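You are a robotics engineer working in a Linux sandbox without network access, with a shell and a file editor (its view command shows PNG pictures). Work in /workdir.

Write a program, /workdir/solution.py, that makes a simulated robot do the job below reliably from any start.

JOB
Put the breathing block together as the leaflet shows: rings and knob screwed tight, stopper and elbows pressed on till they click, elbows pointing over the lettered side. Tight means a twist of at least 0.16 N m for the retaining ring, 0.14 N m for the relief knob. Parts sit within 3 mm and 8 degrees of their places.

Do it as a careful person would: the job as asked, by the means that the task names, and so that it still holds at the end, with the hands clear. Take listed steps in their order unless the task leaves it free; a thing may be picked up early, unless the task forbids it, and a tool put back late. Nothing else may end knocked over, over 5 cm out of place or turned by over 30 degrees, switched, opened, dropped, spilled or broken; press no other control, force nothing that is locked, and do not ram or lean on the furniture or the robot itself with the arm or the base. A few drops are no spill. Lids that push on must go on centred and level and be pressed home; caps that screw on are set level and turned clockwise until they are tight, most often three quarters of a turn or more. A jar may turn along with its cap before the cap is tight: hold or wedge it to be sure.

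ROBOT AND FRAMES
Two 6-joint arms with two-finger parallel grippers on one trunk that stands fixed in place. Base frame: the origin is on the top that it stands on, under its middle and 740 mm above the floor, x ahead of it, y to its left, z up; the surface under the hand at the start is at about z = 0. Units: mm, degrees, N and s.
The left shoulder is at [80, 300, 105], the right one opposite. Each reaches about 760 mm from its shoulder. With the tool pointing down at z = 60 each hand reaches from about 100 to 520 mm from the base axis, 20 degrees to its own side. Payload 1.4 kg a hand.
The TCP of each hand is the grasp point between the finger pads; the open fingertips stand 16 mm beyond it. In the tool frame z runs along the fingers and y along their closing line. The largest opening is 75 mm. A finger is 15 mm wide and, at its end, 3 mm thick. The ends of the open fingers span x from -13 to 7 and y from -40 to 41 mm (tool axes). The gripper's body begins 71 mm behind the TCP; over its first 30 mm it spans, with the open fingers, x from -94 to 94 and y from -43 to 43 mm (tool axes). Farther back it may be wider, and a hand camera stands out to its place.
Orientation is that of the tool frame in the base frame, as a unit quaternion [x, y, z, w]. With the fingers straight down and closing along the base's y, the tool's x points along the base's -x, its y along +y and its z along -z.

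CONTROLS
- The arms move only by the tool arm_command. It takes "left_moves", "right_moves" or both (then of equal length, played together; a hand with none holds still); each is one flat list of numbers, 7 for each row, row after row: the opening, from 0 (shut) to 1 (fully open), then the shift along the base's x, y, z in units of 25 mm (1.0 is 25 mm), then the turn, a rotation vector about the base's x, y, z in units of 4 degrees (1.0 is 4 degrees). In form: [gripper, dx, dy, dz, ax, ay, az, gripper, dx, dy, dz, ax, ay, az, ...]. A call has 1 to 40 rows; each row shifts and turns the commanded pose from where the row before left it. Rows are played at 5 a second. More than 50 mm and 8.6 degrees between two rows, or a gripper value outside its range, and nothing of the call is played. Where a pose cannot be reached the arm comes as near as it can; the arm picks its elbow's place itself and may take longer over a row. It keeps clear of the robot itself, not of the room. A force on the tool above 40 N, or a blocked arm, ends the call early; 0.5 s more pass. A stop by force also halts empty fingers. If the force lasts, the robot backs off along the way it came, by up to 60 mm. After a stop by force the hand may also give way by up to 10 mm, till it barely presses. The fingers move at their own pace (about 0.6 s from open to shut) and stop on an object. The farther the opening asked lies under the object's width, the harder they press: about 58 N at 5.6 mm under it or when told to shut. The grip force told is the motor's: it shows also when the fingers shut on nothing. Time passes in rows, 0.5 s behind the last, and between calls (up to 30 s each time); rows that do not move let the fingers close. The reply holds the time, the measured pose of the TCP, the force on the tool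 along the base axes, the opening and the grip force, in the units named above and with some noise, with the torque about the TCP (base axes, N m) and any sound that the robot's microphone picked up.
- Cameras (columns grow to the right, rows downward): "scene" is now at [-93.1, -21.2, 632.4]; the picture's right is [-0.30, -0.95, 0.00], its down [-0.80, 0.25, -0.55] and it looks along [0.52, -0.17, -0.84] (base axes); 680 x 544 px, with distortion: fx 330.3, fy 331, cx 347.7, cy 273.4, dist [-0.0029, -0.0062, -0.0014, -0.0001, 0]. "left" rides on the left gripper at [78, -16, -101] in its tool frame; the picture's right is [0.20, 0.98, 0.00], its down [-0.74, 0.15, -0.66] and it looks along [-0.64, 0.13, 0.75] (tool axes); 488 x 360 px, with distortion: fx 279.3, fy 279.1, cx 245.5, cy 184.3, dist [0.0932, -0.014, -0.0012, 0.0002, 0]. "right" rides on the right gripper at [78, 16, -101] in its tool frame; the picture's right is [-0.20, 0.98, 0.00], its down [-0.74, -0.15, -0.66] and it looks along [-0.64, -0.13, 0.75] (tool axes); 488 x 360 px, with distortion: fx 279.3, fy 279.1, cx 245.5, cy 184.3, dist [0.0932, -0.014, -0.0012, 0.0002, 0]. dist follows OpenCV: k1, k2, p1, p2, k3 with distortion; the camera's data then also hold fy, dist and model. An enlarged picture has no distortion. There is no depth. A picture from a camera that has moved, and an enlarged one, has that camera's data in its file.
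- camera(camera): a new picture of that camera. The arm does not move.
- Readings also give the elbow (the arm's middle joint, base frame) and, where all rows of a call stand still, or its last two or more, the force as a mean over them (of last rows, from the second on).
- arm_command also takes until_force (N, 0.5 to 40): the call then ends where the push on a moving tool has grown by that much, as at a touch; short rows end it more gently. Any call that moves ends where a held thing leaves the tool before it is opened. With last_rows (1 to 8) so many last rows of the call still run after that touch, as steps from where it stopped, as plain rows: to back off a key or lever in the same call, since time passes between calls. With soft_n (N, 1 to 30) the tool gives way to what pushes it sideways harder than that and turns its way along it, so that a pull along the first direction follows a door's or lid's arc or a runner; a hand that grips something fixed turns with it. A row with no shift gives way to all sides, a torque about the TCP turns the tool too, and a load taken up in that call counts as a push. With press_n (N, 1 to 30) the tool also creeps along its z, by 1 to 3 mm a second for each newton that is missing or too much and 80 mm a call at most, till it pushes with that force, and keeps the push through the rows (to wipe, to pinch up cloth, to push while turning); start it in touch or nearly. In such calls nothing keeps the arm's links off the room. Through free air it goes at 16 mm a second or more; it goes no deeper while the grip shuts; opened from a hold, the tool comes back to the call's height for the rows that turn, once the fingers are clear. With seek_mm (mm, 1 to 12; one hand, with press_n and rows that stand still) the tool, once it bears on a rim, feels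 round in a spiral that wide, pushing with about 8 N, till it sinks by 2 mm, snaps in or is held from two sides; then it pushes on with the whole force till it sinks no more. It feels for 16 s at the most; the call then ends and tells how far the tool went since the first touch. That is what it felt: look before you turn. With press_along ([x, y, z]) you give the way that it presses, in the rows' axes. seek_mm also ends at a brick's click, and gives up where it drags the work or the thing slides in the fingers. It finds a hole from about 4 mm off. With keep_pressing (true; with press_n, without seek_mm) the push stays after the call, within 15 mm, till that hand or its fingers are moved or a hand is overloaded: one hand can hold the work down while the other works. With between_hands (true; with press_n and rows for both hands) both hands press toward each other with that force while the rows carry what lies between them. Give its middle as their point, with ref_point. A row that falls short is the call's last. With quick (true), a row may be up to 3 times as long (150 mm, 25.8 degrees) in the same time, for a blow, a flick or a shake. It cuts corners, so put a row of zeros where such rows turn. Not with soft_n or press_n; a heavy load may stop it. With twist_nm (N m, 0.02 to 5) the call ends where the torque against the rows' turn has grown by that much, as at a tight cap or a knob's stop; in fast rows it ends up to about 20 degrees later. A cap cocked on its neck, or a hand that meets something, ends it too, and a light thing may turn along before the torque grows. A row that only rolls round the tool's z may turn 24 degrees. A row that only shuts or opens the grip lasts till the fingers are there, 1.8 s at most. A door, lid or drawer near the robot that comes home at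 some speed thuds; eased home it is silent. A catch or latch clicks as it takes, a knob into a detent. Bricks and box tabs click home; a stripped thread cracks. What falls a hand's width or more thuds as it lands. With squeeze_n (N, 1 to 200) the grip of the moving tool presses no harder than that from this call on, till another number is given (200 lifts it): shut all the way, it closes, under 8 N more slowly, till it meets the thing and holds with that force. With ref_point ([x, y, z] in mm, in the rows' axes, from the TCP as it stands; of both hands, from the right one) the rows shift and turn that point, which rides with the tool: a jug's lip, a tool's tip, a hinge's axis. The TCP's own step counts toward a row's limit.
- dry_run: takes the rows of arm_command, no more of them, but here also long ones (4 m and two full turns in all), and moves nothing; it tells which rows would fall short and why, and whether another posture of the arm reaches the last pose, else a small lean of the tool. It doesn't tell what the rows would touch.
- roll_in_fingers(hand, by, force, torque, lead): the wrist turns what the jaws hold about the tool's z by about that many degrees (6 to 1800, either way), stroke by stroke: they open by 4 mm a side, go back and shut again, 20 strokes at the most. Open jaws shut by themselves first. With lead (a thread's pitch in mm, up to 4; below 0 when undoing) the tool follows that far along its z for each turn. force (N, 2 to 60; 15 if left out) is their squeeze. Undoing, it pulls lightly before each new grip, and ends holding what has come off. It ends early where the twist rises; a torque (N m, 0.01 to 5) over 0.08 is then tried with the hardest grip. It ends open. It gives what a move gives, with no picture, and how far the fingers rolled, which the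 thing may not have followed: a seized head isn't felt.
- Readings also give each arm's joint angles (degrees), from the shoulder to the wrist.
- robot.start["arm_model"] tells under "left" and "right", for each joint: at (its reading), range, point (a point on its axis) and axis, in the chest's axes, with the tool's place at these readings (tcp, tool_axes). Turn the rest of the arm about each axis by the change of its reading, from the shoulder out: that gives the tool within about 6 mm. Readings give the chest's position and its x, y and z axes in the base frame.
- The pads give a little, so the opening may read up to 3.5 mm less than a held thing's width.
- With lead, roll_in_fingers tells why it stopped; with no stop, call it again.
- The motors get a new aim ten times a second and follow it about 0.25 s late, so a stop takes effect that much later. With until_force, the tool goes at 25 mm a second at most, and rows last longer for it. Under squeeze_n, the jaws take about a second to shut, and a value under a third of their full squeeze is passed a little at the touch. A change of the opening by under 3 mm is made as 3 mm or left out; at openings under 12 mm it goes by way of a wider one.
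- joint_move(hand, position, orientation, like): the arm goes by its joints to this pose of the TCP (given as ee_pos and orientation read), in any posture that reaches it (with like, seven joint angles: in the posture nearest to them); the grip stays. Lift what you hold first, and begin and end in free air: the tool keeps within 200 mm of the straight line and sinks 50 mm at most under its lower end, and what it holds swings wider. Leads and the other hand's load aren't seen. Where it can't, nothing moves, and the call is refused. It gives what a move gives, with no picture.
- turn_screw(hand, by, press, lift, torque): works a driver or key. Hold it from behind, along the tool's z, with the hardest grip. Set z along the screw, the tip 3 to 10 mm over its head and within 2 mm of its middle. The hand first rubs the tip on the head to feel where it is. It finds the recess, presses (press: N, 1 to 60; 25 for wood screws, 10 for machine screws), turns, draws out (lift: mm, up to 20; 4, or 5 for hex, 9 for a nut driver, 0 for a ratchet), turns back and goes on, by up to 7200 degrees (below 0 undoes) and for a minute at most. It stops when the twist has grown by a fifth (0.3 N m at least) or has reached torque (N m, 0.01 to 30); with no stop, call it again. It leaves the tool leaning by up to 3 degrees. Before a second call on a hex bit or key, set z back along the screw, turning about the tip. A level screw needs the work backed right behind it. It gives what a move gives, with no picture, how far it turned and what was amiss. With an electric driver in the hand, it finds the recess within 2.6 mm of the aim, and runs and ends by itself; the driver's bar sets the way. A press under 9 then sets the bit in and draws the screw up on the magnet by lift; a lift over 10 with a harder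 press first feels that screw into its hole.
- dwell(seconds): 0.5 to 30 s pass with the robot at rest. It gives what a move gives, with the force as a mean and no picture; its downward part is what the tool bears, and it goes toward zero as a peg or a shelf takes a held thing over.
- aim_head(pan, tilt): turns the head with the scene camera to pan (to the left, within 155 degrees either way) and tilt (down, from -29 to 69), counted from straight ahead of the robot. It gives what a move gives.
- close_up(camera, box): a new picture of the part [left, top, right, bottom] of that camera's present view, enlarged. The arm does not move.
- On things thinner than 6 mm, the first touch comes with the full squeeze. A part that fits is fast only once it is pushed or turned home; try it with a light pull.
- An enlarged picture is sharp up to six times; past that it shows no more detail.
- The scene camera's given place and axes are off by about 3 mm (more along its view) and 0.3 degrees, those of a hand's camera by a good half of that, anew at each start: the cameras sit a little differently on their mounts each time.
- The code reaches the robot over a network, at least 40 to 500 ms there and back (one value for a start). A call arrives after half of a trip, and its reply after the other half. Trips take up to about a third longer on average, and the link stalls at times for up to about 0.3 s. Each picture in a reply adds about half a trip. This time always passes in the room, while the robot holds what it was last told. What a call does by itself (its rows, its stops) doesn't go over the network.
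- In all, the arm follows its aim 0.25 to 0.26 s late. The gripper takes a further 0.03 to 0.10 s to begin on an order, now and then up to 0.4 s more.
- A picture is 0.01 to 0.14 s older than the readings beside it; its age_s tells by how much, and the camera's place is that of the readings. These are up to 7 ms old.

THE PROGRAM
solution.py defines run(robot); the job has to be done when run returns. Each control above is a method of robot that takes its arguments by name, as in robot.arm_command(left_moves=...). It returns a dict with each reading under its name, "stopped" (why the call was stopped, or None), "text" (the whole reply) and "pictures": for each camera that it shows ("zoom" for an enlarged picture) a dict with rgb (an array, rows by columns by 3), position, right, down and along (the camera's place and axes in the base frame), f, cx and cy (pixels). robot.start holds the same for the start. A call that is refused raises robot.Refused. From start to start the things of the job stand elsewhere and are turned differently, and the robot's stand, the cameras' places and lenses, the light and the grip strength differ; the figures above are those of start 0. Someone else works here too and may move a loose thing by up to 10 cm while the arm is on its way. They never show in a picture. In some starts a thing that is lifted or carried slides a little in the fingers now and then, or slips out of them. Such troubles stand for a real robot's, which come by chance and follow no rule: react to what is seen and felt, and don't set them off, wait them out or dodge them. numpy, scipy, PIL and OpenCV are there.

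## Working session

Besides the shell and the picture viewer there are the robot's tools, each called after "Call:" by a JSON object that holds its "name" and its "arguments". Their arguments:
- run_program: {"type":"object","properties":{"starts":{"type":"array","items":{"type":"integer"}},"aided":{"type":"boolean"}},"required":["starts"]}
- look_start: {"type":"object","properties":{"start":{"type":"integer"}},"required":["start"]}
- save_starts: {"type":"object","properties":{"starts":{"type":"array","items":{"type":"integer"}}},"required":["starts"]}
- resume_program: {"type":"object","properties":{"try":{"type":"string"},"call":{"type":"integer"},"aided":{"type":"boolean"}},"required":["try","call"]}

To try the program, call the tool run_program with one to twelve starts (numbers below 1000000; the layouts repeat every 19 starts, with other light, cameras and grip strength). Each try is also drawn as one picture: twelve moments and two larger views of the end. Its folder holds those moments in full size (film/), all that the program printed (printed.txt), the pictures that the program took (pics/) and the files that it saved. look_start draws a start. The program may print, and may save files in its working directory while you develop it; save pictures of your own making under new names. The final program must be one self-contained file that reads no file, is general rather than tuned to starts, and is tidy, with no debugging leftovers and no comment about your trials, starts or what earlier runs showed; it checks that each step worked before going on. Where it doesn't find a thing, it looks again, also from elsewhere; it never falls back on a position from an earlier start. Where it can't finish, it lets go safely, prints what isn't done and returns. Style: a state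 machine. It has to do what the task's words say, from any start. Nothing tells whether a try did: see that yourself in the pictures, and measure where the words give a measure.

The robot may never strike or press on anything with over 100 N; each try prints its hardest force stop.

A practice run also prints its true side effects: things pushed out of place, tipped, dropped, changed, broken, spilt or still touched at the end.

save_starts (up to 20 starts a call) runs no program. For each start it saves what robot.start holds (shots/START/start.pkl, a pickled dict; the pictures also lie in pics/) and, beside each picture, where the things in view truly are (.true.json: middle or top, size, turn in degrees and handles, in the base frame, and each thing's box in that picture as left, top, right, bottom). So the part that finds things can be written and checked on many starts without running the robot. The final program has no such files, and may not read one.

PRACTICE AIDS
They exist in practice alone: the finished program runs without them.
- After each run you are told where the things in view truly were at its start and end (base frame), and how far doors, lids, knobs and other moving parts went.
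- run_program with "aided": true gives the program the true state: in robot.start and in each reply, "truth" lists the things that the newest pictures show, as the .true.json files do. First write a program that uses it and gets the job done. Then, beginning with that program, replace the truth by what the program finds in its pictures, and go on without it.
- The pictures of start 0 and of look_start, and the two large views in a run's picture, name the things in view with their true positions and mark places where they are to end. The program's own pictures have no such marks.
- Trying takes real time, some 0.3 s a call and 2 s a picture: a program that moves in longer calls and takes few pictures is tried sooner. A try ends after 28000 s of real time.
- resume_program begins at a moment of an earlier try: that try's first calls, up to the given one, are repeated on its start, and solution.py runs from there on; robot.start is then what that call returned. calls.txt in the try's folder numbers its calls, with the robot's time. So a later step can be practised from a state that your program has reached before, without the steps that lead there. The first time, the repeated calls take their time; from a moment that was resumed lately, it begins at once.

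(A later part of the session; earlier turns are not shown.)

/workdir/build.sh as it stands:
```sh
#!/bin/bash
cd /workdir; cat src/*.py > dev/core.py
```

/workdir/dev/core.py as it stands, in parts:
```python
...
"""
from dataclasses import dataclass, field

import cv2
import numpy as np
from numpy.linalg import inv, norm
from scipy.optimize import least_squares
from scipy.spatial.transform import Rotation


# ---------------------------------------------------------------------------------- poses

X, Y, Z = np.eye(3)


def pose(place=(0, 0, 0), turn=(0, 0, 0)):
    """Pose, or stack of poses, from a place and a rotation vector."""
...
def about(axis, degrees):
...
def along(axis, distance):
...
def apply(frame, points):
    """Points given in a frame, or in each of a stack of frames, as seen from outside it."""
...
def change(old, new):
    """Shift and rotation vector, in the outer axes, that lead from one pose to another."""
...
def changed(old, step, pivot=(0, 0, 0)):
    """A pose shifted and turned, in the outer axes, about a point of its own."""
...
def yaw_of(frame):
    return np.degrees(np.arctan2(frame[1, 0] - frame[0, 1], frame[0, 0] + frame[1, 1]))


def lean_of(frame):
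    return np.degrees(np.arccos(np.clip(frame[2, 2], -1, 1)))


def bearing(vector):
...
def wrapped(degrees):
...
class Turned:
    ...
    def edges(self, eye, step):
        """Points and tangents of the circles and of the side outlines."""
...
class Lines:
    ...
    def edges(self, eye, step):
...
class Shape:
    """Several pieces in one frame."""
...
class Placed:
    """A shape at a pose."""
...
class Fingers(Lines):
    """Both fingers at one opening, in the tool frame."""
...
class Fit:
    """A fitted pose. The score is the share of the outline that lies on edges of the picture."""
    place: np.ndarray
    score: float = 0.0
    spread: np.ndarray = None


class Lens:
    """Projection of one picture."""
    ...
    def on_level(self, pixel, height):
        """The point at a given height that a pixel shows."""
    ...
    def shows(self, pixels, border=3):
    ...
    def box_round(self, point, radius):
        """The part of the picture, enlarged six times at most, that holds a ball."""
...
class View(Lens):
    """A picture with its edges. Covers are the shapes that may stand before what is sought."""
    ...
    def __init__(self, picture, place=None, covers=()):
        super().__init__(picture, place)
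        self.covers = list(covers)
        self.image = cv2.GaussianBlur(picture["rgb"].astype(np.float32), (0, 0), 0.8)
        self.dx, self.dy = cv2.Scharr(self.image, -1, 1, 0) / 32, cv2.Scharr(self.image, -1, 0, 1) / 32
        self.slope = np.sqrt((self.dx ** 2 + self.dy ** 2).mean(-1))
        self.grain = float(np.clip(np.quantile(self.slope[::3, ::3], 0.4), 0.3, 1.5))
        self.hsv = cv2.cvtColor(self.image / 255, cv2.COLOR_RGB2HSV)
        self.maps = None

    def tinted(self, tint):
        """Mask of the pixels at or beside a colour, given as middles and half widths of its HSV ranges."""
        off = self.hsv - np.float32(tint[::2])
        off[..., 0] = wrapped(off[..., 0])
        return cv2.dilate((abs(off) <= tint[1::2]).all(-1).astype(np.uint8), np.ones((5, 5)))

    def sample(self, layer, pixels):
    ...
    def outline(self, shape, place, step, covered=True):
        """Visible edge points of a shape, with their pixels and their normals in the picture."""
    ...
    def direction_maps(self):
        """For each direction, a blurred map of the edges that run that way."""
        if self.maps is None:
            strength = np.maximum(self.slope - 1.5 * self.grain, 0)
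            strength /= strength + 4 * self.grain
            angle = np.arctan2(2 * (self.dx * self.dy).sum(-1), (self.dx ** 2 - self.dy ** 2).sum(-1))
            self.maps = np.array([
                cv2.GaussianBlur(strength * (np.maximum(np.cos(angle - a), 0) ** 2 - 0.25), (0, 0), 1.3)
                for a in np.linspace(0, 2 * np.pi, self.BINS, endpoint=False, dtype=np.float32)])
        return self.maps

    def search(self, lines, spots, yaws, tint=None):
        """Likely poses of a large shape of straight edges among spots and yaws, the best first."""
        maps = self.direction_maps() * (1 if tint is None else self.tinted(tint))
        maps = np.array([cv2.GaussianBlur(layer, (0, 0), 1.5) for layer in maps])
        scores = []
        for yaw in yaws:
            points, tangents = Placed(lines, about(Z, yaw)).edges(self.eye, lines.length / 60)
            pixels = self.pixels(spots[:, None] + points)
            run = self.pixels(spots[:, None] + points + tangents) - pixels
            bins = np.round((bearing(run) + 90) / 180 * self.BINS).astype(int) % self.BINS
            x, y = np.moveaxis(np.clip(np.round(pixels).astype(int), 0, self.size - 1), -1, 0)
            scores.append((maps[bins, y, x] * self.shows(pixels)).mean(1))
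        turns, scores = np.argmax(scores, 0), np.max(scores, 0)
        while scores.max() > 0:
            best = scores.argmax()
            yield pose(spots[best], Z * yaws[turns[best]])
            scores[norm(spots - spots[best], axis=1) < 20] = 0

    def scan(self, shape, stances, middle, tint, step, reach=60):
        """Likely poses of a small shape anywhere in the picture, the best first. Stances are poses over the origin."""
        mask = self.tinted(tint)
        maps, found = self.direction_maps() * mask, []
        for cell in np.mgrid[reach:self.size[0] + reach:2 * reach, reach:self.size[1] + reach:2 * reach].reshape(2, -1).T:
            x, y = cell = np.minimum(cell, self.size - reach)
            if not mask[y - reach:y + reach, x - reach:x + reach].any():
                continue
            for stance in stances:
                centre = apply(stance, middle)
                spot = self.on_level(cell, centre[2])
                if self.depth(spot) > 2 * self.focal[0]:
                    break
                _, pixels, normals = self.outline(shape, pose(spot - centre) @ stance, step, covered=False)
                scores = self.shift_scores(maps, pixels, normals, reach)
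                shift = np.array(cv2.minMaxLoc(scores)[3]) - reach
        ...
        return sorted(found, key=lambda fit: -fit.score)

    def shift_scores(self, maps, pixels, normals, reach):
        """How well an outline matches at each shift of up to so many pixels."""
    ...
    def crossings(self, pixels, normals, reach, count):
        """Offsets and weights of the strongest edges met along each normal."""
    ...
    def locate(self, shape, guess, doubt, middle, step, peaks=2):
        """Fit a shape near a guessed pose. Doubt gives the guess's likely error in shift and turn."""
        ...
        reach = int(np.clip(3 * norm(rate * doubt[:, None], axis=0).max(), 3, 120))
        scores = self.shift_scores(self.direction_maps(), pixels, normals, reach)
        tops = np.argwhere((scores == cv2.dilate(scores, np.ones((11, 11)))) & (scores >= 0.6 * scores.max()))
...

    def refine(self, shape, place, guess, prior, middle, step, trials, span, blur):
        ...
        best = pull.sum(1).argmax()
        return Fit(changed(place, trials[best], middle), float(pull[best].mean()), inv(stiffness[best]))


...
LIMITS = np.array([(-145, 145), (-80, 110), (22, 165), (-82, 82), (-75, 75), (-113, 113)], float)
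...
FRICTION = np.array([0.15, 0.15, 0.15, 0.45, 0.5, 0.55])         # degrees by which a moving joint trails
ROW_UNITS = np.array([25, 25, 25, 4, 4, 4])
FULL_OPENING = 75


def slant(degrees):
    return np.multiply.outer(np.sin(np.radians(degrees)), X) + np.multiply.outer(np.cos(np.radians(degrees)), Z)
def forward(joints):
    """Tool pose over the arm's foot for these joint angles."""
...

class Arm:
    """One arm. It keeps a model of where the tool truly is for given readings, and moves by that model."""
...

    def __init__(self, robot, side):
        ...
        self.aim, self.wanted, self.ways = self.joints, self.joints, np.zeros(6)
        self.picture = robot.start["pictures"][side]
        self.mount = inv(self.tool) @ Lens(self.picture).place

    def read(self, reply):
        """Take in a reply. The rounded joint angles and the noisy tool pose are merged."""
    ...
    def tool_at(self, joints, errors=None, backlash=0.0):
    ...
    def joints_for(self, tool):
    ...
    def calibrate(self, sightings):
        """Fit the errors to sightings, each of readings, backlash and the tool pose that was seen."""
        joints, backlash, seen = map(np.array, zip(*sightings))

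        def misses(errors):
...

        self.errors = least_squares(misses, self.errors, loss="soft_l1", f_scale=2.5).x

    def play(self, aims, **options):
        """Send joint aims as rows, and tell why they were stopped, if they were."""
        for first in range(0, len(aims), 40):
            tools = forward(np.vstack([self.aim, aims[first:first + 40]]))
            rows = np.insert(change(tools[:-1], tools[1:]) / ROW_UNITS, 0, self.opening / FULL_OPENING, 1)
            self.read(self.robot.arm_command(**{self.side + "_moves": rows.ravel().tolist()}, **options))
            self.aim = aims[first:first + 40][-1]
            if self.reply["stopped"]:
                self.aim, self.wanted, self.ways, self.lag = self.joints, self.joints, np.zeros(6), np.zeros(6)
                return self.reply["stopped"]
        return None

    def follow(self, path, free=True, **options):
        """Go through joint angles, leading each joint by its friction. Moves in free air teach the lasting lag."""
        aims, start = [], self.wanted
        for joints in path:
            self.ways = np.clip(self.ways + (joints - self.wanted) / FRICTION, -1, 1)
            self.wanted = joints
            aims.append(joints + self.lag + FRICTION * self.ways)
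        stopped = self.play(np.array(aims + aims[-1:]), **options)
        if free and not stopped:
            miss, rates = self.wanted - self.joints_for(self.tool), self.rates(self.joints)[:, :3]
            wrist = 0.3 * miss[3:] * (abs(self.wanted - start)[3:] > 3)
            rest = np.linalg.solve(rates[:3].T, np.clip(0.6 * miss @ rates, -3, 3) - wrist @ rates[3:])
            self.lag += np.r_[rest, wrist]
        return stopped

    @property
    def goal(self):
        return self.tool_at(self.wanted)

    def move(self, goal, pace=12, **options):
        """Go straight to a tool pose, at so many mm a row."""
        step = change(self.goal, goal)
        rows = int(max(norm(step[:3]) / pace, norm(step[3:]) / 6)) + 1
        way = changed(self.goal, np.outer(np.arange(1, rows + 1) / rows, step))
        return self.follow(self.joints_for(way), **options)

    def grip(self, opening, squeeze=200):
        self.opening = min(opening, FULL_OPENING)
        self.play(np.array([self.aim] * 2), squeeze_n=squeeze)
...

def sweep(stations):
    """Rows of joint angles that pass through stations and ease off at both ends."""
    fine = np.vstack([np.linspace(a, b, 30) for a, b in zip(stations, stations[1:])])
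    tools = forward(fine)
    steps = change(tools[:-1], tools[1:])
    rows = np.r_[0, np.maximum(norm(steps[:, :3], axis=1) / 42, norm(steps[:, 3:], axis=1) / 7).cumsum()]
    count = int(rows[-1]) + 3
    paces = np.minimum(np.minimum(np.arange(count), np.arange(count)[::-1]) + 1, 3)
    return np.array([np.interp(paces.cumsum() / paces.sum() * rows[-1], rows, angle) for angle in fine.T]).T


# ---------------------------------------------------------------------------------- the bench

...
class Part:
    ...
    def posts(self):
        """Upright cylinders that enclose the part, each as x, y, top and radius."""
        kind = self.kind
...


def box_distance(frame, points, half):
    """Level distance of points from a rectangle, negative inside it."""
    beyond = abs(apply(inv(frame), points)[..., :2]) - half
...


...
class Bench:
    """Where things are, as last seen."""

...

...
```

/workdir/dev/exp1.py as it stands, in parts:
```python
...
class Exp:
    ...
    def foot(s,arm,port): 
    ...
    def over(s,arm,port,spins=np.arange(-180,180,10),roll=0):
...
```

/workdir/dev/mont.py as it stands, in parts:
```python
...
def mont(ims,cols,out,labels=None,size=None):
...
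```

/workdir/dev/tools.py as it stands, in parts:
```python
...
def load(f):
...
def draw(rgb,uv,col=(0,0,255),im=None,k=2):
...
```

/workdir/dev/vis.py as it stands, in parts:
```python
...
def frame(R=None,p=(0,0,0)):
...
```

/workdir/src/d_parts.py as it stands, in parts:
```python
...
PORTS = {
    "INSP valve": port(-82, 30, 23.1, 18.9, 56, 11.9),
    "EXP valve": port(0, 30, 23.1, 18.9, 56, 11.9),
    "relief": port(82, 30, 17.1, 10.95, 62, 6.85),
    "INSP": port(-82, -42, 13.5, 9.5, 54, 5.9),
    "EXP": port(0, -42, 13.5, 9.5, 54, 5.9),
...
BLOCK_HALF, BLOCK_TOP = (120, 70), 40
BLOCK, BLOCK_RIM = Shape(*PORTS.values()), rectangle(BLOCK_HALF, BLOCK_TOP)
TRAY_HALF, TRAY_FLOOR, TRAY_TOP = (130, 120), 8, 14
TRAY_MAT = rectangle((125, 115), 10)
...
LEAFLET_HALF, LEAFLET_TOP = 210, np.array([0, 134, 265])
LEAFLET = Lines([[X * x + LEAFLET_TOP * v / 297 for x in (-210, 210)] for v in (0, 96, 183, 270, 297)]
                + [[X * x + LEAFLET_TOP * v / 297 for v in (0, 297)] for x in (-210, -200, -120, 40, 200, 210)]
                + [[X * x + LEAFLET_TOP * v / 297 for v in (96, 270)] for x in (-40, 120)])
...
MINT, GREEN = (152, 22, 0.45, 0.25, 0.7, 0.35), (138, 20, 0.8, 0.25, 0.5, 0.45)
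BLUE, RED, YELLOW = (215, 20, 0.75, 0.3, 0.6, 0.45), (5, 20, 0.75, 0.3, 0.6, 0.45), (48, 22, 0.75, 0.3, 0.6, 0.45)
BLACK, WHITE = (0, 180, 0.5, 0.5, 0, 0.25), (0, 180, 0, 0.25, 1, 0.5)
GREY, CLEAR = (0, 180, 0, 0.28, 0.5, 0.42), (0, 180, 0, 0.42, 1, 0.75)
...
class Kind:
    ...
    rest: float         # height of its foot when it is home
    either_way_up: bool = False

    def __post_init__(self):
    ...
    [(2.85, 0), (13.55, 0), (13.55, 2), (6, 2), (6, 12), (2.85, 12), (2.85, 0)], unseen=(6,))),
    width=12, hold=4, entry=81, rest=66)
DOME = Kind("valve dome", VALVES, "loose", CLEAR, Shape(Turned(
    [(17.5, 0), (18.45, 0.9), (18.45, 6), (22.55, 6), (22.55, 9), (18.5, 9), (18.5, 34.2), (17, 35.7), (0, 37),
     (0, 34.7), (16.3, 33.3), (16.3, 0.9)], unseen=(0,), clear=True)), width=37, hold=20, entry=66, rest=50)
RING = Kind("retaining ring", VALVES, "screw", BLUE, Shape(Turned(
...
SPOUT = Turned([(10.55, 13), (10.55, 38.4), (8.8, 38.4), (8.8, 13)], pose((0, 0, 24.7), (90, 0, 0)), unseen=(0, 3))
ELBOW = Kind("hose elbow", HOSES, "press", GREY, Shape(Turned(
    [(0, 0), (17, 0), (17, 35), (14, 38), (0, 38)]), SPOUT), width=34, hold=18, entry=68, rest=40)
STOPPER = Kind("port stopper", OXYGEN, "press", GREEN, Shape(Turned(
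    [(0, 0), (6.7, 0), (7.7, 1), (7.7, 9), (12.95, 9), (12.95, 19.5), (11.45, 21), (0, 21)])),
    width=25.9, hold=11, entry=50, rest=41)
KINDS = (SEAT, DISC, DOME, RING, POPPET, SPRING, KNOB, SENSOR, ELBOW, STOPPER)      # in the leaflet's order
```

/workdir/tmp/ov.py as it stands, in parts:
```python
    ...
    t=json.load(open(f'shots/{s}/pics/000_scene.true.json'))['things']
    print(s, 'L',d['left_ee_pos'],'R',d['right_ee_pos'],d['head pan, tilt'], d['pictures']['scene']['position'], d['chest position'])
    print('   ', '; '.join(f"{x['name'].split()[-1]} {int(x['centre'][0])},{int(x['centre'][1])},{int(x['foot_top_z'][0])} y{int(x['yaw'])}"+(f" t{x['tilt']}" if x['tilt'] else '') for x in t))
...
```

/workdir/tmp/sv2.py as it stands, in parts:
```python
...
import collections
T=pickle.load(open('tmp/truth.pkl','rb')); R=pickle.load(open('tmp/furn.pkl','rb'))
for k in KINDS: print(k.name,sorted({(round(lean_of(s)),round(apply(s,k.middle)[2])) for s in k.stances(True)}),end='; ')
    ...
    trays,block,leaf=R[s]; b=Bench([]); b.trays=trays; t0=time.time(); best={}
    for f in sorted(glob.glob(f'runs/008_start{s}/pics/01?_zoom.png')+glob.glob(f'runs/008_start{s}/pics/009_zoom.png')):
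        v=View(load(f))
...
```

```bash
cd /workdir && python3 - <<'E'
p='src/a_geometry.py'; s=open(p).read()
s=s.replace("from dataclasses import dataclass, field\n","from dataclasses import dataclass\nfrom enum import Enum\nfrom itertools import islice, product\n")
s=s.replace('''from scipy.spatial.transform import Rotation

''','''from scipy.spatial.transform import Rotation


class Setback(Exception):
    """A step did not go as it should."""

''')
s=s.replace('''    return np.degrees(np.arctan2(frame[1, 0] - frame[0, 1], frame[0, 0] + frame[1, 1]))''','''    """Bearing of a frame whose y axis is about level."""
    return wrapped(bearing(frame[:, 1]) - 90)''')
s=s.replace("np.clip(frame[2, 2], -1, 1)","np.clip(frame[..., 2, 2], -1, 1)")
open(p,'w').write(s)

p='src/e_arm.py'; s=open(p).read()
a=s.index('    def play(self'); 
s=s[:a]+'''    def play(self, aims, **options):
        """Send joint aims as rows, and tell why they were stopped, if they were."""
        for first in range(0, len(aims), 40):
            tools = forward(np.vstack([self.aim, aims[first:first + 40]]))
            rows = np.insert(change(tools[:-1], tools[1:]) / ROW_UNITS, 0, self.opening / FULL_OPENING, 1)
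            try:
                self.read(self.robot.arm_command(**{self.side + "_moves": rows.ravel().tolist()}, **options))
            except self.robot.Refused as refusal:
                self.wanted = self.aim - self.lag
                return str(refusal)
            self.aim = aims[first:first + 40][-1]
            if self.reply["stopped"]:
                self.aim, self.wanted, self.ways, self.lag = self.joints, self.joints, np.zeros(6), np.zeros(6)
                return self.reply["stopped"]
        return None

    def follow(self, path, **options):
        """Go through joint angles, leading each joint by its friction and its lasting lag."""
        aims = []
        for joints in path:
            self.ways = np.clip(self.ways + (joints - self.wanted) / FRICTION, -1, 1)
            self.wanted = joints
            aims.append(joints + self.lag + FRICTION * self.ways)
        return self.play(np.clip(aims + aims[-1:], *LIMITS.T), **options)

    def go(self, path, free=True):
        """Follow a path to its end. Moves in free air teach the lasting lag."""
        start = self.wanted
        stopped = self.follow(path)
        if stopped:
            raise Setback(stopped)
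        if free:
            miss, rates = self.wanted - self.joints_for(self.tool), self.rates(self.joints)[:, :3]
            wrist = 0.3 * miss[3:] * (abs(self.wanted - start)[3:] > 3)
            rest = np.linalg.solve(rates[:3].T, np.clip(0.6 * miss @ rates, -3, 3) - wrist @ rates[3:])
            self.lag = np.clip(self.lag + np.r_[rest, wrist], -3, 3)

    @property
    def goal(self):
        return self.tool_at(self.wanted)

    def move(self, goal, pace=12, free=True):
        """Go straight to a tool pose, at so many mm a row."""
        step = change(self.goal, goal)
        rows = int(max(norm(step[:3]) / pace, norm(step[3:]) / 6)) + 1
        self.go(self.joints_for(changed(self.goal, np.outer(np.arange(1, rows + 1) / rows, step))), free)

    def travel(self, joints):
        """Rise, fold the arm, swing it round high over the bench, and come down to joint angles."""
        start, end = ([angles, angles + RISE, np.r_[angles[0], FOLDED, angles[5]]] for angles in (self.wanted, joints))
        self.go(sweep(start + end[::-1]))

    def park(self):
        """Get out of the way of the other arm and of the scene camera."""
        parked = PARKED * (self.outward, 1, 1, 1, 1, 1)
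        if abs(self.wanted - parked).max() > 3:
            self.travel(parked)

    def grip(self, opening, squeeze=200):
        self.opening = min(opening, FULL_OPENING)
        self.play(np.array([self.aim] * 2), squeeze_n=squeeze)

    def look(self, covers=(), point=None, radius=None):
        """A picture of the hand's camera, enlarged round a point if one is given."""
        place = self.tool @ self.mount
        if point is None:
            picture = self.robot.camera(camera=self.side)["pictures"][self.side]
        else:
            box = Lens(self.picture, place).box_round(point, radius)
            picture = self.robot.close_up(camera=self.side, box=box)["pictures"]["zoom"]
        return View(picture, place, [Placed(Fingers(self.width), self.tool), *covers])

    def find_mount(self):
        """Correct the camera's place on the hand by where it sees the fingers."""
        view = View(self.look().picture, self.mount)
        fit = view.locate(Fingers(self.width), pose(), (2, 2, 2, 0.15, 0.15, 0.15), view.eye, 1.2)
        if fit.score > 0.4:
            self.mount = inv(fit.place) @ self.mount
'''
s=s.replace('''class Arm:''','''def sweep(stations):
    """Rows of joint angles that pass through stations and ease off at both ends."""
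    fine = np.vstack([np.linspace(a, b, 30) for a, b in zip(stations, stations[1:])])
    tools = forward(fine)
    steps = change(tools[:-1], tools[1:])
    rows = np.r_[0, np.maximum(norm(steps[:, :3], axis=1) / 42, norm(steps[:, 3:], axis=1) / 7).cumsum()]
    count = int(rows[-1]) + 3
    paces = np.minimum(np.minimum(np.arange(count), np.arange(count)[::-1]) + 1, 3)
    return np.array([np.interp(paces.cumsum() / paces.sum() * rows[-1], rows, angle) for angle in fine.T]).T


class Arm:''')
s=s.replace('''FULL_OPENING = 75
''','''FULL_OPENING = 75
RISE, PARKED = np.array([(0, -5, 0, 0, 0, 0), (140, 30, 50, 70, 0, 0)], float)
FOLDED = (-14, 110, 64, 0)                                       # shoulder, elbow, nod and sway
''')
s=s.replace("        self.picture = robot.start[\"pictures\"][side]\n","        self.picture, self.calibrated = robot.start[\"pictures\"][side], False\n")
s=s.replace('''        self.errors = least_squares(misses, self.errors, loss="soft_l1", f_scale=2.5).x
''','''        self.errors = least_squares(misses, self.errors, loss="soft_l1", f_scale=2.5).x
        return norm(change(self.tool_at(joints, backlash=backlash), seen)[:, :3], axis=1)
''').replace("the tool pose that was seen.\"\"\"","the tool pose seen. Tell the misses.\"\"\"")
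open(p,'w').write(s)
p='src/c_vision.py'; s=open(p).read()
s=s.replace("self.covers = list(covers)","self.picture, self.covers = picture, list(covers)").replace("    spread: np.ndarray = None\n","").replace(", inv(stiffness[best]))",")")
open(p,'w').write(s)
p='src/d_parts.py'; s=open(p).read()
s=s.replace("    either_way_up: bool = False\n","    clarity: float = 0.6        # the usual score of its outline\n    either_way_up: bool = False\n").replace("entry=66, rest=50)","entry=66, rest=50, clarity=0.4)").replace("entry=81, rest=66)","entry=81, rest=66, clarity=0.65)").replace("entry=68, rest=40)","entry=68, rest=40, clarity=0.55)")
open(p,'w').write(s)
E
cat > src/f_bench.py <<'E'


# ---------------------------------------------------------------------------------- the bench

@dataclass(eq=False)
class Part:
    kind: Kind
    place: np.ndarray
    merit: float = 1.0      # how clearly it was seen, about 1 for a good sighting
    port: str = None        # set once it is mounted
    hidden: bool = False    # only a hand camera has seen it

    @property
    def middle(self):
        return apply(self.place, self.kind.middle)

    @property
    def lean(self):
        """By how much it has fallen over about its y axis, or zero if it stands."""
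        lean = np.degrees(np.arctan2(-self.place[2, 0], self.place[2, 2]))
        return lean if abs(lean) > 45 else 0.0

    @property
    def turn_doubt(self):
        """The likely error of its yaw, if the yaw shows."""
        return 0 if self.kind.round and abs(self.place[2, 2]) > 0.9 else 8

    def posts(self):
        """Upright cylinders that enclose the part, each as x, y, top and radius."""
        profile, slope = self.kind.body.profile, np.sin(np.radians(lean_of(self.place)))
        levels, posts = self.kind.height * np.array([0, 0.25, 0.65, 1]), []
        for low, high in zip(levels, levels[1:]):
            radius, ends = profile[profile[:, 1] > low, 0].max(), apply(self.place, np.outer((low, high), Z))
            posts.append((*ends[:, :2].mean(0), ends[:, 2].max() + radius * slope, radius + slope))
        if not self.kind.round:
            posts += [(*apply(self.place @ SPOUT.place, Z * way) + Z * SPOUT.radius, 13) for way in (20, 30)]
        return posts


def box_distance(frame, points, half):
    """Level distance of points from a rectangle, negative inside it."""
    beyond = abs(apply(inv(frame), points)[..., :2]) - half
    return norm(np.maximum(beyond, 0), axis=-1) + np.minimum(beyond.max(-1), 0)


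def table_grid(step):
    return np.mgrid[80:760:step, -780:781:step, 0:1].reshape(3, -1).T.astype(float)


class Bench:
    """Where things are, as last seen."""

    def __init__(self, feet):
        self.feet = feet
        self.block = self.leaflet = None
        self.trays, self.parts = [], []

    def ground(self, point):
        if box_distance(self.block, point, BLOCK_HALF) < 0:
            return BLOCK_TOP
        return TRAY_FLOOR * any(box_distance(tray, point, TRAY_HALF) < 0 for tray in self.trays)

    def seat_of(self, kind, port):
        return self.block @ PORTS[port].place @ along(Z, kind.rest)

    def is_home(self, part, port):
        off = inv(self.seat_of(part.kind, port)) @ part.place
        return norm(off[:3, 3]) < 2.8 and lean_of(off) < 7 and (part.kind.round or abs(yaw_of(off)) < 7)

    def set_block(self, block):
        self.block = block
        for part in self.parts:
            if part.port:
                part.place = self.seat_of(part.kind, part.port)

    def loose(self, kind):
        return [part for part in self.parts if part.kind is kind and not part.port]

    def stack(self, port):
        return sorted((part for part in self.parts if part.port == port), key=lambda part: KINDS.index(part.kind))

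    def open_steps(self):
        """What is still to be mounted, and where, in the leaflet's order."""
        done = [(part.kind, part.port) for part in self.parts]
        return [(kind, port) for kind in KINDS for port in kind.ports if (kind, port) not in done]

    def lacking(self, merit=0):
        """The kinds of which too few have been seen so clearly."""
        return [kind for kind in KINDS
                if sum(part.kind is kind and part.merit > merit for part in self.parts) < len(kind.ports)]

    def covers(self, without=None):
        return [Placed(part.kind.shape, part.place) for part in self.parts if part is not without]

    def behind_leaflet(self, point):
        if self.leaflet is None:
            return False
        x, y, _ = apply(inv(self.leaflet), point)
        return y > 0 and abs(x) < LEAFLET_HALF + 0.3 * y

    def distance(self, points, without=()):
        """Distance of points from the nearest thing that rises from the table or from the floor of a tray."""
        shape, points = points.shape[:-1], points.reshape(-1, 3)
        x, y, z = np.float32(points.T.copy())
        gap = np.maximum(box_distance(self.block, points, BLOCK_HALF), z - BLOCK_TOP)
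        for tray in self.trays:
            gap = np.minimum(gap, np.maximum(abs(box_distance(tray, points, TRAY_HALF) + 2) - 2, z - TRAY_TOP))
        if self.leaflet is not None:
            across, back, _ = apply(inv(self.leaflet), points).T
            before = (z * LEAFLET_TOP[1] - back * LEAFLET_TOP[2]) / norm(LEAFLET_TOP)
            gap = np.minimum(gap, np.max([abs(across) - LEAFLET_HALF, z - LEAFLET_TOP[2], before], axis=0) - 4)
        posts = [(*foot[:2, 3], 400, 55) for foot in self.feet]
        posts += [(*apply(self.block @ port.place, Z * port.top), port.radius) for port in PORTS.values()]
        posts += [post for part in self.parts if part not in without for post in part.posts()]
        for post_x, post_y, top, radius in np.float32(posts):
            gap = np.minimum(gap, np.maximum(np.sqrt((x - post_x) ** 2 + (y - post_y) ** 2) - radius, z - top))
        return gap.reshape(shape)
E
cat > src/g_survey.py <<'E'


# ---------------------------------------------------------------------------------- finding things

class Survey:
    """Keeps the bench up to date from pictures."""
    SURE, PRESUMED, DOUBTFUL = 0.8, 0.7, 0.58       # merits of a sighting

    def __init__(self, robot, bench):
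        self.robot, self.bench = robot, bench
        self.scene, self.views = None, []
        self.mistakes = []      # sightings that a close look did not bear out

    def update(self):
        """Look for everything where it was, then ever more widely for what is not there."""
        bench, self.views = self.bench, []
        if not self.furniture_stands():
            self.find_furniture()
        self.keep_best([self.confirm(part) for part in bench.parts])
        for kind in bench.lacking(self.SURE):
            self.keep_best(bench.parts + self.perched(kind))
        self.find_parts(self.views)
        if bench.lacking():
            seen = len(self.views)
            for spot in table_grid(130):
                if min(norm(spot - thing[:3, 3]) for thing in [bench.block, *bench.trays]) < 330:
                    self.view_of(spot)
            self.find_parts(self.views[seen:])

    def view_of(self, point, border=40):
        """An enlarged picture of the scene camera that shows a point."""
        for view in self.views:
            if view.shows(view.pixels(point), border):
                return view
        reply = self.robot.close_up(camera="scene", box=self.scene.box_round(point, 185))
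        self.views.append(View(reply["pictures"]["zoom"]))
        return self.views[-1]

    def furniture_stands(self):
        """Whether the block and the trays are about where they were."""
        bench = self.bench
        if bench.block is None:
            return False
        block = self.fit_block(self.view_of(bench.block[:3, 3], 200), bench.block, 3)
        if block.score < 0.25:
            return False
        bench.set_block(block.place)
        return all(self.view_of(tray[:3, 3], 200).locate(TRAY_MAT, tray, (2, 2, 1, 0, 0, 1), Z * 10, 5).score > 0.2
                   for tray in bench.trays)

    def fit_block(self, view, guess, doubt):
        mounted = [Placed(part.kind.shape, PORTS[part.port].place @ along(Z, part.kind.rest))
                   for part in self.bench.parts if part.port]
        guess = pose(guess[:3, 3] * (1, 1, 0), Z * yaw_of(guess))
        return view.locate(Shape(BLOCK_RIM, BLOCK, *mounted), guess, (doubt, doubt, 0, 0, 0, 2), Z * BLOCK_TOP, 4, 1)

    def find_furniture(self):
        """Turn the head till the block is about in the middle of its picture, and find the trays and the leaflet."""
        bench, pans = self.bench, [self.robot.start["head pan, tilt"][0], 0, -40, 40]
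        for _ in range(7):
            pan = pans.pop(0) if pans else 0
            self.robot.aim_head(pan=float(pan), tilt=55)
            self.scene, self.views = View(self.robot.camera(camera="scene")["pictures"]["scene"]), []
            trays = self.find_trays()
            block = self.find_block(trays)
            if block.score > 0.3:
                facing = bearing(block.place[:3, 3] - self.scene.eye)
                if abs(facing - pan) > 8:
                    pans.insert(0, facing)
                    continue
                bench.set_block(block.place)
                bench.trays, bench.leaflet = trays, self.find_leaflet()
                for thing in (bench.block, *trays):
                    self.view_of(thing[:3, 3], 200)
                bench.set_block(self.fit_block(self.views[0], bench.block, 2).place)
                return
        raise Setback("the block is not to be seen")

    def find_trays(self):
        view, spots, trays = self.scene, table_grid(12), []
        pixels = view.pixels(spots + Z * TRAY_FLOOR)
        green = view.sample(cv2.blur(np.float32(view.tinted(MINT)), (61, 61)), pixels) > 0.25
        for guess in view.search(TRAY_MAT, spots[green], np.arange(0, 180, 4), MINT) if green.any() else ():
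            if all(norm(guess[:3, 3] - tray[:3, 3]) > 240 for tray in trays):
                fit = view.locate(TRAY_MAT, guess, (6, 6, 0, 0, 0, 2), Z * 10, 8)
                trays += [fit.place] if fit.score > 0.3 else []
            if len(trays) == 2:
                break
        return trays

    def find_block(self, trays):
        spots = table_grid(12)
        for tray in trays:
            spots = spots[box_distance(tray, spots, TRAY_HALF) > 50]
        guesses = islice(self.scene.search(BLOCK_RIM, spots, np.arange(0, 180, 4)), 12)
        return max((self.fit_block(self.scene, guess @ about(Z, turn), 6) for guess, turn in product(guesses, (0, 180))),
                   key=lambda fit: fit.score)

    def find_leaflet(self):
        spots = table_grid(12)
        spots = spots[norm(spots - self.bench.block[:3, 3], axis=1) < 450]
        fit = max((self.scene.locate(LEAFLET, guess, (8, 8, 1, 0.5, 0.5, 2), LEAFLET_TOP / 2, 12, 1)
                   for guess in islice(self.scene.search(LEAFLET, spots, np.arange(-150, -29, 4)), 8)),
                  key=lambda fit: fit.score)
        return fit.place if fit.score > 0.22 else None

    def sight(self, view, guess, doubt, port=None):
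        """Fit a guessed part in a picture, and rate it by its outline and its colour."""
        kind = guess.kind
        fit = view.locate(kind.shape, guess.place, (*doubt, guess.turn_doubt), kind.middle, 1.5, 1)
        x, y = np.round(view.outline(kind.shape, fit.place, 1.5)[1]).astype(int).T
        whole = len(Placed(kind.shape, fit.place).edges(view.eye, 1.5)[0])
        tinted = view.tinted(kind.tint)[y, x].sum() / max(len(x) if view.covers else whole, 1)
        return Part(kind, fit.place, fit.score * np.sqrt(tinted) / kind.clarity, port)

    def confirm(self, part):
        """Look for a part at its known place. One that cannot be seen well is presumed there till it is seen elsewhere."""
        bench = self.bench
        if part.port and (part.kind.joint != "loose" or bench.stack(part.port)[-1] is not part):
            return Part(part.kind, part.place, np.inf, part.port)
        view = self.view_of(part.middle)
        if bench.ground(part.middle) == BLOCK_TOP:
            view = view.covered([Placed(BLOCK, bench.block), *bench.covers(part)])
        seen = self.sight(view, part, (2, 2, 0.3, 0.3, 0.3))
        if part.port or (part.hidden and seen.merit < self.PRESUMED):
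            return Part(part.kind, part.place, max(seen.merit, self.PRESUMED), part.port, part.hidden)
        return seen

    def perched(self, kind):
        """Sightings of a kind on the ports that await it."""
        bench, found = self.bench, []
        for port in kind.ports:
            if next((step[0] for step in bench.open_steps() if step[1] == port), None) is kind:
                seat = bench.seat_of(kind, port)
                view = self.view_of(seat[:3, 3]).covered([Placed(BLOCK, bench.block)])
                part = max((self.sight(view, Part(kind, along(Z, rise) @ seat), (slack, slack, 3, 3 * slack, 3 * slack))
                            for rise, slack in ((0, 0.5), (7, 1.5), (kind.entry - kind.rest, 3))),
                           key=lambda part: part.merit)
                part.port = port if kind.joint == "loose" and bench.is_home(part, port) else None
                found.append(part)
        return found

    def find_parts(self, views, hidden=False):
        """Search pictures for the kinds that are lacking: first standing, then fallen over."""
        for fallen in (False, True):
            found = [part for view, kind in product(views, self.bench.lacking(self.SURE))
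                     for part in self.spot(view, kind, fallen)]
            for part in found:
                part.hidden = hidden
            self.keep_best(self.bench.parts + found)

    def spot(self, view, kind, fallen):
        """Sightings of a kind anywhere in a picture."""
        bench, tried = self.bench, []
        stances = [along(Z, TRAY_FLOOR) @ stance for stance in kind.stances(fallen)]
        tries = min(len(stances), 4)
        for match in view.scan(kind.shape, stances, kind.middle, kind.tint, 2.5):
            middle = apply(match.place, kind.middle)
            for level in (BLOCK_TOP, TRAY_FLOOR, 0):
                spot = view.on_level(view.pixels(middle), middle[2] - TRAY_FLOOR + level)
                if bench.ground(spot) == level:
                    break
            guess = Part(kind, pose(spot - middle) @ match.place)
            if (bench.behind_leaflet(spot) or bench.distance(spot, bench.parts) < 0
                    or any(part.merit > self.SURE and self.clash(guess, part) for part in bench.parts)
                    or sum(norm(spot - part.middle) < 15 for part in tried) >= tries):
                continue
            tried.append(self.sight(view, guess, (2, 2, 0.3, 0.5, 0.5)))
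            if len(tried) == 4 * tries:
                break
        return tried

    @staticmethod
    def clash(one, other):
        """Whether two sightings would fill the same room."""
        if one.kind is not other.kind and (one.port in other.kind.ports or other.port in one.kind.ports):
            return False
        return norm(one.middle[:2] - other.middle[:2]) < 0.8 * (one.kind.radius + other.kind.radius)

    def keep_best(self, sightings):
        """Keep the clearest sightings, as many of each kind as the kit has."""
        def credit(part):
            return part.merit - 0.12 * sum(part.kind is wrong.kind and norm(change(part.place, wrong.place)) < 8
                                           for wrong in self.mistakes)

        kept = []
        for part in sorted(sightings, key=credit, reverse=True):
            if (credit(part) > self.DOUBTFUL and not any(self.clash(part, other) for other in kept)
                    and sum(other.kind is part.kind for other in kept) < len(part.kind.ports)):
                kept.append(part)
        self.bench.parts = kept
E
python3 - <<'E'
p='/workdir/src/c_vision.py'; s=open(p).read()
s=s.replace('''        self.maps = None

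    def tinted(self, tint):
        """Mask of the pixels at or beside a colour, given as middles and half widths of its HSV ranges."""
        off = self.hsv - np.float32(tint[::2])
        off[..., 0] = wrapped(off[..., 0])
        return cv2.dilate((abs(off) <= tint[1::2]).all(-1).astype(np.uint8), np.ones((5, 5)))
''','''        self.maps, self.masks = self.direction_maps(), {}

    def covered(self, covers):
        view = copy(self)
        view.covers = covers
        return view

    def tinted(self, tint):
        """Mask of the pixels at or beside a colour."""
        if tint not in self.masks:
            off = self.hsv - np.float32(tint[::2])
            off[..., 0] = wrapped(off[..., 0])
            self.masks[tint] = cv2.dilate((abs(off) <= tint[1::2]).all(-1).astype(np.uint8), np.ones((5, 5)))
        return self.masks[tint]
''')
a=s.index('        if self.maps is None:'); b=s.index('    def search')
s=s[:a]+'''        strength = np.maximum(self.slope - 1.5 * self.grain, 0)
        strength /= strength + 4 * self.grain
        angle = np.arctan2(2 * (self.dx * self.dy).sum(-1), (self.dx ** 2 - self.dy ** 2).sum(-1))
        return np.array([cv2.GaussianBlur(strength * (np.maximum(np.cos(angle - a), 0) ** 2 - 0.25), (0, 0), 1.3)
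                         for a in np.linspace(0, 2 * np.pi, self.BINS, endpoint=False, dtype=np.float32)])

'''+s[b:]
s=s.replace("maps = self.direction_maps() * (1","maps = self.maps * (1").replace("self.direction_maps() * mask","self.maps * mask").replace("shift_scores(self.direction_maps(),","shift_scores(self.maps,")
s=s.replace('''        self.image = cv2.GaussianBlur(picture["rgb"].astype(np.float32), (0, 0), 0.8)
        self.dx, self.dy = cv2.Scharr(self.image, -1, 1, 0) / 32, cv2.Scharr(self.image, -1, 0, 1) / 32''','''        image = cv2.GaussianBlur(picture["rgb"].astype(np.float32), (0, 0), 0.8)
        self.dx, self.dy = cv2.Scharr(image, -1, 1, 0) / 32, cv2.Scharr(image, -1, 0, 1) / 32''').replace("self.image / 255","image / 255")
open(p,'w').write(s)
p='/workdir/src/a_geometry.py'; s=open(p).read()
s=s.replace("from dataclasses import","from copy import copy\nfrom dataclasses import")
open(p,'w').write(s)
E
./build.sh; cat > tmp/sv3.py <<'E'
import sys; sys.path.insert(0,'dev')
from core import *
from tools import *
print(forward(np.r_[0,FOLDED,0])[:3,3])
T=pickle.load(open('tmp/truth.pkl','rb')); R=pickle.load(open('tmp/furn.pkl','rb'))
for s in map(int,sys.argv[1:]):
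    b=Bench([pose((60,300,0)),pose((60,-300,0))]); b.trays,b.block,b.leaflet=R[s]; t0=time.time(); sv=Survey(None,b)
    vs=[View(load(f)) for f in sorted(glob.glob(f'runs/008_start{s}/pics/01?_zoom.png')+glob.glob(f'runs/008_start{s}/pics/009_zoom.png'))]
    sv.find_parts(vs); o=[]
    for p in sorted(b.parts,key=lambda p:KINDS.index(p.kind)):
        d=min([norm(p.middle[:2]-t['centre'][:2]) for t in T[s] if t['name']==p.kind.name],default=-1)
        o.append('%s %.2f%s%s'%(p.kind.name.split()[1][:4],p.merit,' L%d/%d'%(p.lean,yaw_of(p.place)) if p.lean else '',' !%s'%p.middle.round() if d>18 else ''))
    print(s,round(time.time()-t0),', '.join(o),'LACK',[k.name for k in b.lacking()])
E
python3 tmp/sv3.py 1 3 4 9 13 & python3 tmp/sv3.py 10 16; wait
```

```text
[246.97   0.   154.42]
10 52 seat 1.07, seat 0.89, disc 1.17, disc 1.03, dome 1.11, dome 1.08, ring 1.15, ring 1.12, popp 1.28, spri 0.88, knob 1.33, sens 1.20, sens 1.02, elbo 1.28, elbo 0.88 L89/124 ![889. 687.  17.], stop 1.00 L90/83 LACK []
16 105 seat 1.18, seat 0.58 L100/-179 ![  30. -348.   16.], disc 1.14 L127/160 ![415. -11.  16.], disc 1.12 L125/177 ![ 301. -304.   48.], dome 1.04 L98/47 ![ 167. -387.   29.], dome 0.98, ring 1.07, ring 0.90 L90/-164 ![  270. -1389.    28.], popp 1.11, spri 1.01, knob 1.25, sens 1.26, sens 1.22, elbo 1.09, elbo 0.84 L-179/177 ![ 192. -125.   59.] LACK ['port stopper']
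[246.97   0.   154.42]
1 74 seat 0.88, seat 0.86, disc 1.11, disc 0.98, dome 0.84 L97/96 ![234. -46.  21.], dome 0.82 L94/11 ![ -14. -517.   21.], ring 1.03, ring 0.95, popp 0.84, spri 0.84, knob 1.29, sens 1.12, sens 1.01, elbo 0.96 L-90/109 ![793. 310.  17.], elbo 0.90, stop 0.97 LACK []
3 19 seat 0.96, seat 0.89, disc 1.16, disc 1.07, dome 1.01, dome 1.00, ring 1.17, ring 0.97, popp 1.01, spri 0.87, knob 1.41, sens 1.22, sens 1.15, elbo 1.10, elbo 1.03, stop 1.14 LACK []
4 21 seat 1.12, seat 1.01, disc 1.19, disc 1.12, dome 0.97, dome 0.94, ring 1.16, ring 1.12, popp 1.24, spri 0.94, knob 1.34, sens 1.22, sens 0.99 L90/77, elbo 1.15, elbo 1.14, stop 0.95 LACK []
9 35 seat 0.82, seat 0.70, disc 1.06, disc 0.98, dome 0.92, dome 0.91 ![ 261. -423.   26.], ring 1.14, ring 1.12, popp 1.15, spri 0.86, knob 1.38, sens 1.12, sens 1.03, elbo 1.03, elbo 0.98, stop 1.04 LACK []
13 38 seat 0.83, seat 0.74, disc 1.13, disc 0.98, dome 0.94, dome 0.90, ring 1.11, ring 1.06, popp 0.95 L99/-13, spri 0.86, knob 1.30, sens 1.20, sens 1.01 L89/-12, elbo 1.04, elbo 0.87, stop 0.90 LACK []
```

```bash
cd /workdir && cat > tmp/sv4.py <<'E'
import sys; sys.path.insert(0,'dev')
from core import *
from tools import *
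T=pickle.load(open('tmp/truth.pkl','rb')); R=pickle.load(open('tmp/furn.pkl','rb'))
S=[]; _s=Survey.sight
def sight(self,view,*a,**k):
    p=_s(self,view,*a,**k); S.append((view,p)); return p
Survey.sight=sight
ims=[];lab=[];out=[]
for s in map(int,sys.argv[1:]):
    b=Bench([pose((60,300,0)),pose((60,-300,0))]); b.trays,b.block,b.leaflet=R[s]; t0=time.time(); sv=Survey(None,b); S.clear()
    vs=[]
    for f in sorted(glob.glob(f'runs/008_start{s}/pics/01?_zoom.png')+glob.glob(f'runs/008_start{s}/pics/009_zoom.png')): vs.append(View(load(f))); vs[-1].f=f
    sv.find_parts(vs)
    out+=[(s,v.f,KINDS.index(p.kind),p.place,p.merit,p in b.parts) for v,p in S if p.merit>.55]
pickle.dump(out,open('tmp/cands%s.pkl'%sys.argv[1],'wb'))
E
python3 tmp/sv4.py 1 3 4 9 13 & python3 tmp/sv4.py 10 16 0; wait
cat > tmp/sv5.py <<'E'
import sys; sys.path.insert(0,'dev')
from core import *
from tools import *
C=pickle.load(open('tmp/cands1.pkl','rb'))+pickle.load(open('tmp/cands10.pkl','rb')); ims=[];lab=[]
for s,f,k,P,m,kept in C:
    p=Part(KINDS[k],P)
    if kept and (p.lean or m<.8):
        v=View(load(f)); im=draw(v.picture['rgb'],v.outline(p.kind.shape,P,1.5)[1],k=3); x,y=(v.pixels(p.middle)*3).astype(int); ims.append(im[max(y-130,0):y+130,max(x-130,0):x+130]); lab.append('%d %s %.2f'%(s,p.kind.name,m))
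mont(ims[:24],6,'tmp/m.png',lab,size=(260,260))
E
python3 tmp/sv5.py
```

```text
(no output)
```

View /workdir/tmp/m.png

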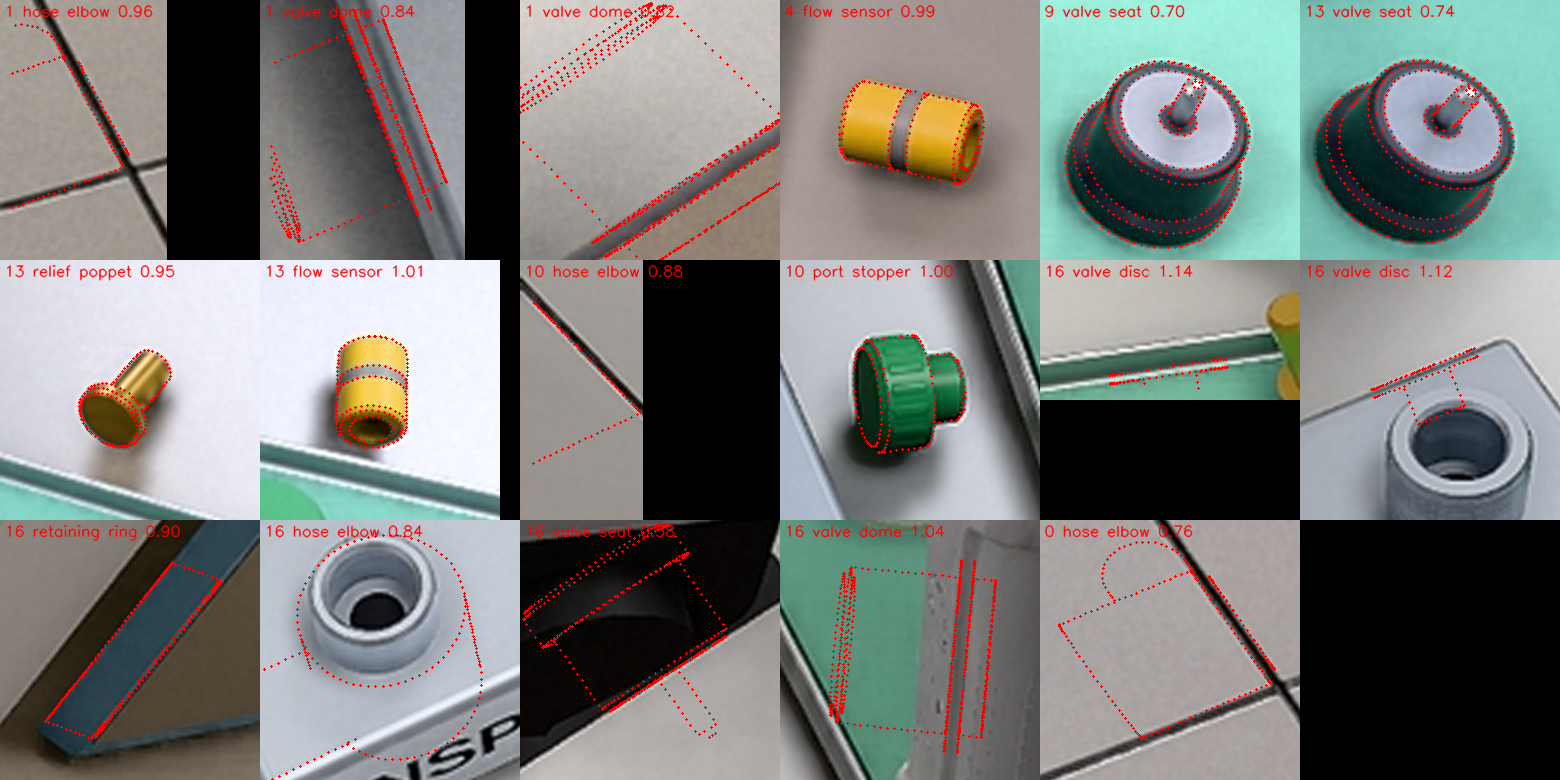

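```bash
cd /workdir && sed -i 's/BLACK, WHITE = (0, 180, 0.5, 0.5, 0, 0.25)/BLACK, WHITE = (0, 180, 0.5, 0.5, 0, 0.38)/' src/d_parts.py && ./build.sh && cat > tmp/sv6.py <<'E'
import sys; sys.path.insert(0,'dev')
from core import *
from tools import *
import functools, collections
T=pickle.load(open('tmp/truth.pkl','rb'))
C=pickle.load(open('tmp/cands1.pkl','rb'))+pickle.load(open('tmp/cands10.pkl','rb')); C.sort(key=lambda c:c[1])
V=functools.lru_cache(2)(lambda f:View(load(f))); good=collections.defaultdict(list); bad=collections.defaultdict(list)
for s,f,k,P,m,kept in C:
    p=Part(KINDS[k],P); v=V(f); _,px,n=v.outline(p.kind.shape,P,1.5); o,w=v.crossings(px,n,3,2); pull=(w*np.exp(-.5*o**2/.7**2)).max(1)
    x,y=np.round(px).astype(int).T; t=np.sqrt(v.tinted(p.kind.tint)[y,x].sum()/len(Placed(p.kind.shape,P).edges(v.eye,1.5)[0]))
    out=n*np.sign(((px-px.mean(0))*n).sum(1,keepdims=True)); g=(bearing(out)//45%8).astype(int); c=np.bincount(g,minlength=8); me=(np.bincount(g,pull,8)/np.maximum(c,1))[c>=3]
    r=(pull.mean()*t,np.exp(np.log(me+.01).mean())*t,1/np.mean(1/(me+.02))*t)
    near=[q for q in T[s] if norm(p.middle[:2]-q['centre'][:2])<25]
    true=kept and (any(q['name']==p.kind.name for q in near) or (not near and (not p.lean or p.kind is STOPPER)))
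    if true: good[k].append(r)
    elif not near and not any(c2[0]==s and c2[5] and c2[3] is not P and norm(Part(KINDS[c2[2]],c2[3]).middle-p.middle)<25 and (not Part(KINDS[c2[2]],c2[3]).lean or c2[2]==9) for c2 in C): bad[k].append(r)
for k in range(10): print(KINDS[k].name,len(good[k]),np.min(good[k],0),np.median(good[k],0),'bad',len(bad[k]),np.sort(bad[k],0)[::-1][:3].T.round(2).tolist() if bad[k] else '')
E
python3 tmp/sv6.py
```

```text
valve seat 15 [0.53 0.55 0.54] [0.6  0.61 0.61] bad 1 [[0.35], [0.05], [0.04]]
valve disc 14 [0.64 0.63 0.61] [0.71 0.71 0.71] bad 77 [[0.74, 0.72, 0.71], [0.68, 0.6, 0.39], [0.69, 0.6, 0.38]]
valve dome 13 [0.32 0.33 0.31] [0.38 0.37 0.36] bad 112 [[0.42, 0.41, 0.34], [0.32, 0.32, 0.31], [0.33, 0.33, 0.32]]
retaining ring 15 [0.49 0.44 0.4 ] [0.66 0.67 0.67] bad 5 [[0.54, 0.48, 0.36], [0.15, 0.12, 0.11], [0.06, 0.04, 0.04]]
relief poppet 8 [0.51 0.51 0.51] [0.64 0.66 0.66] bad 0 
relief spring 8 [0.51 0.52 0.52] [0.52 0.53 0.54] bad 1 [[0.37], [0.3], [0.25]]
relief knob 8 [0.75 0.68 0.61] [0.8 0.8 0.8] bad 0 
flow sensor 15 [0.59 0.56 0.55] [0.67 0.68 0.69] bad 2 [[0.26, 0.19], [0.11, 0.06], [0.06, 0.04]]
hose elbow 12 [0.48 0.48 0.48] [0.57 0.57 0.57] bad 161 [[0.53, 0.51, 0.47], [0.36, 0.33, 0.33], [0.31, 0.31, 0.31]]
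port stopper 7 [0.54 0.52 0.5 ] [0.59 0.59 0.6 ] bad 0 
```

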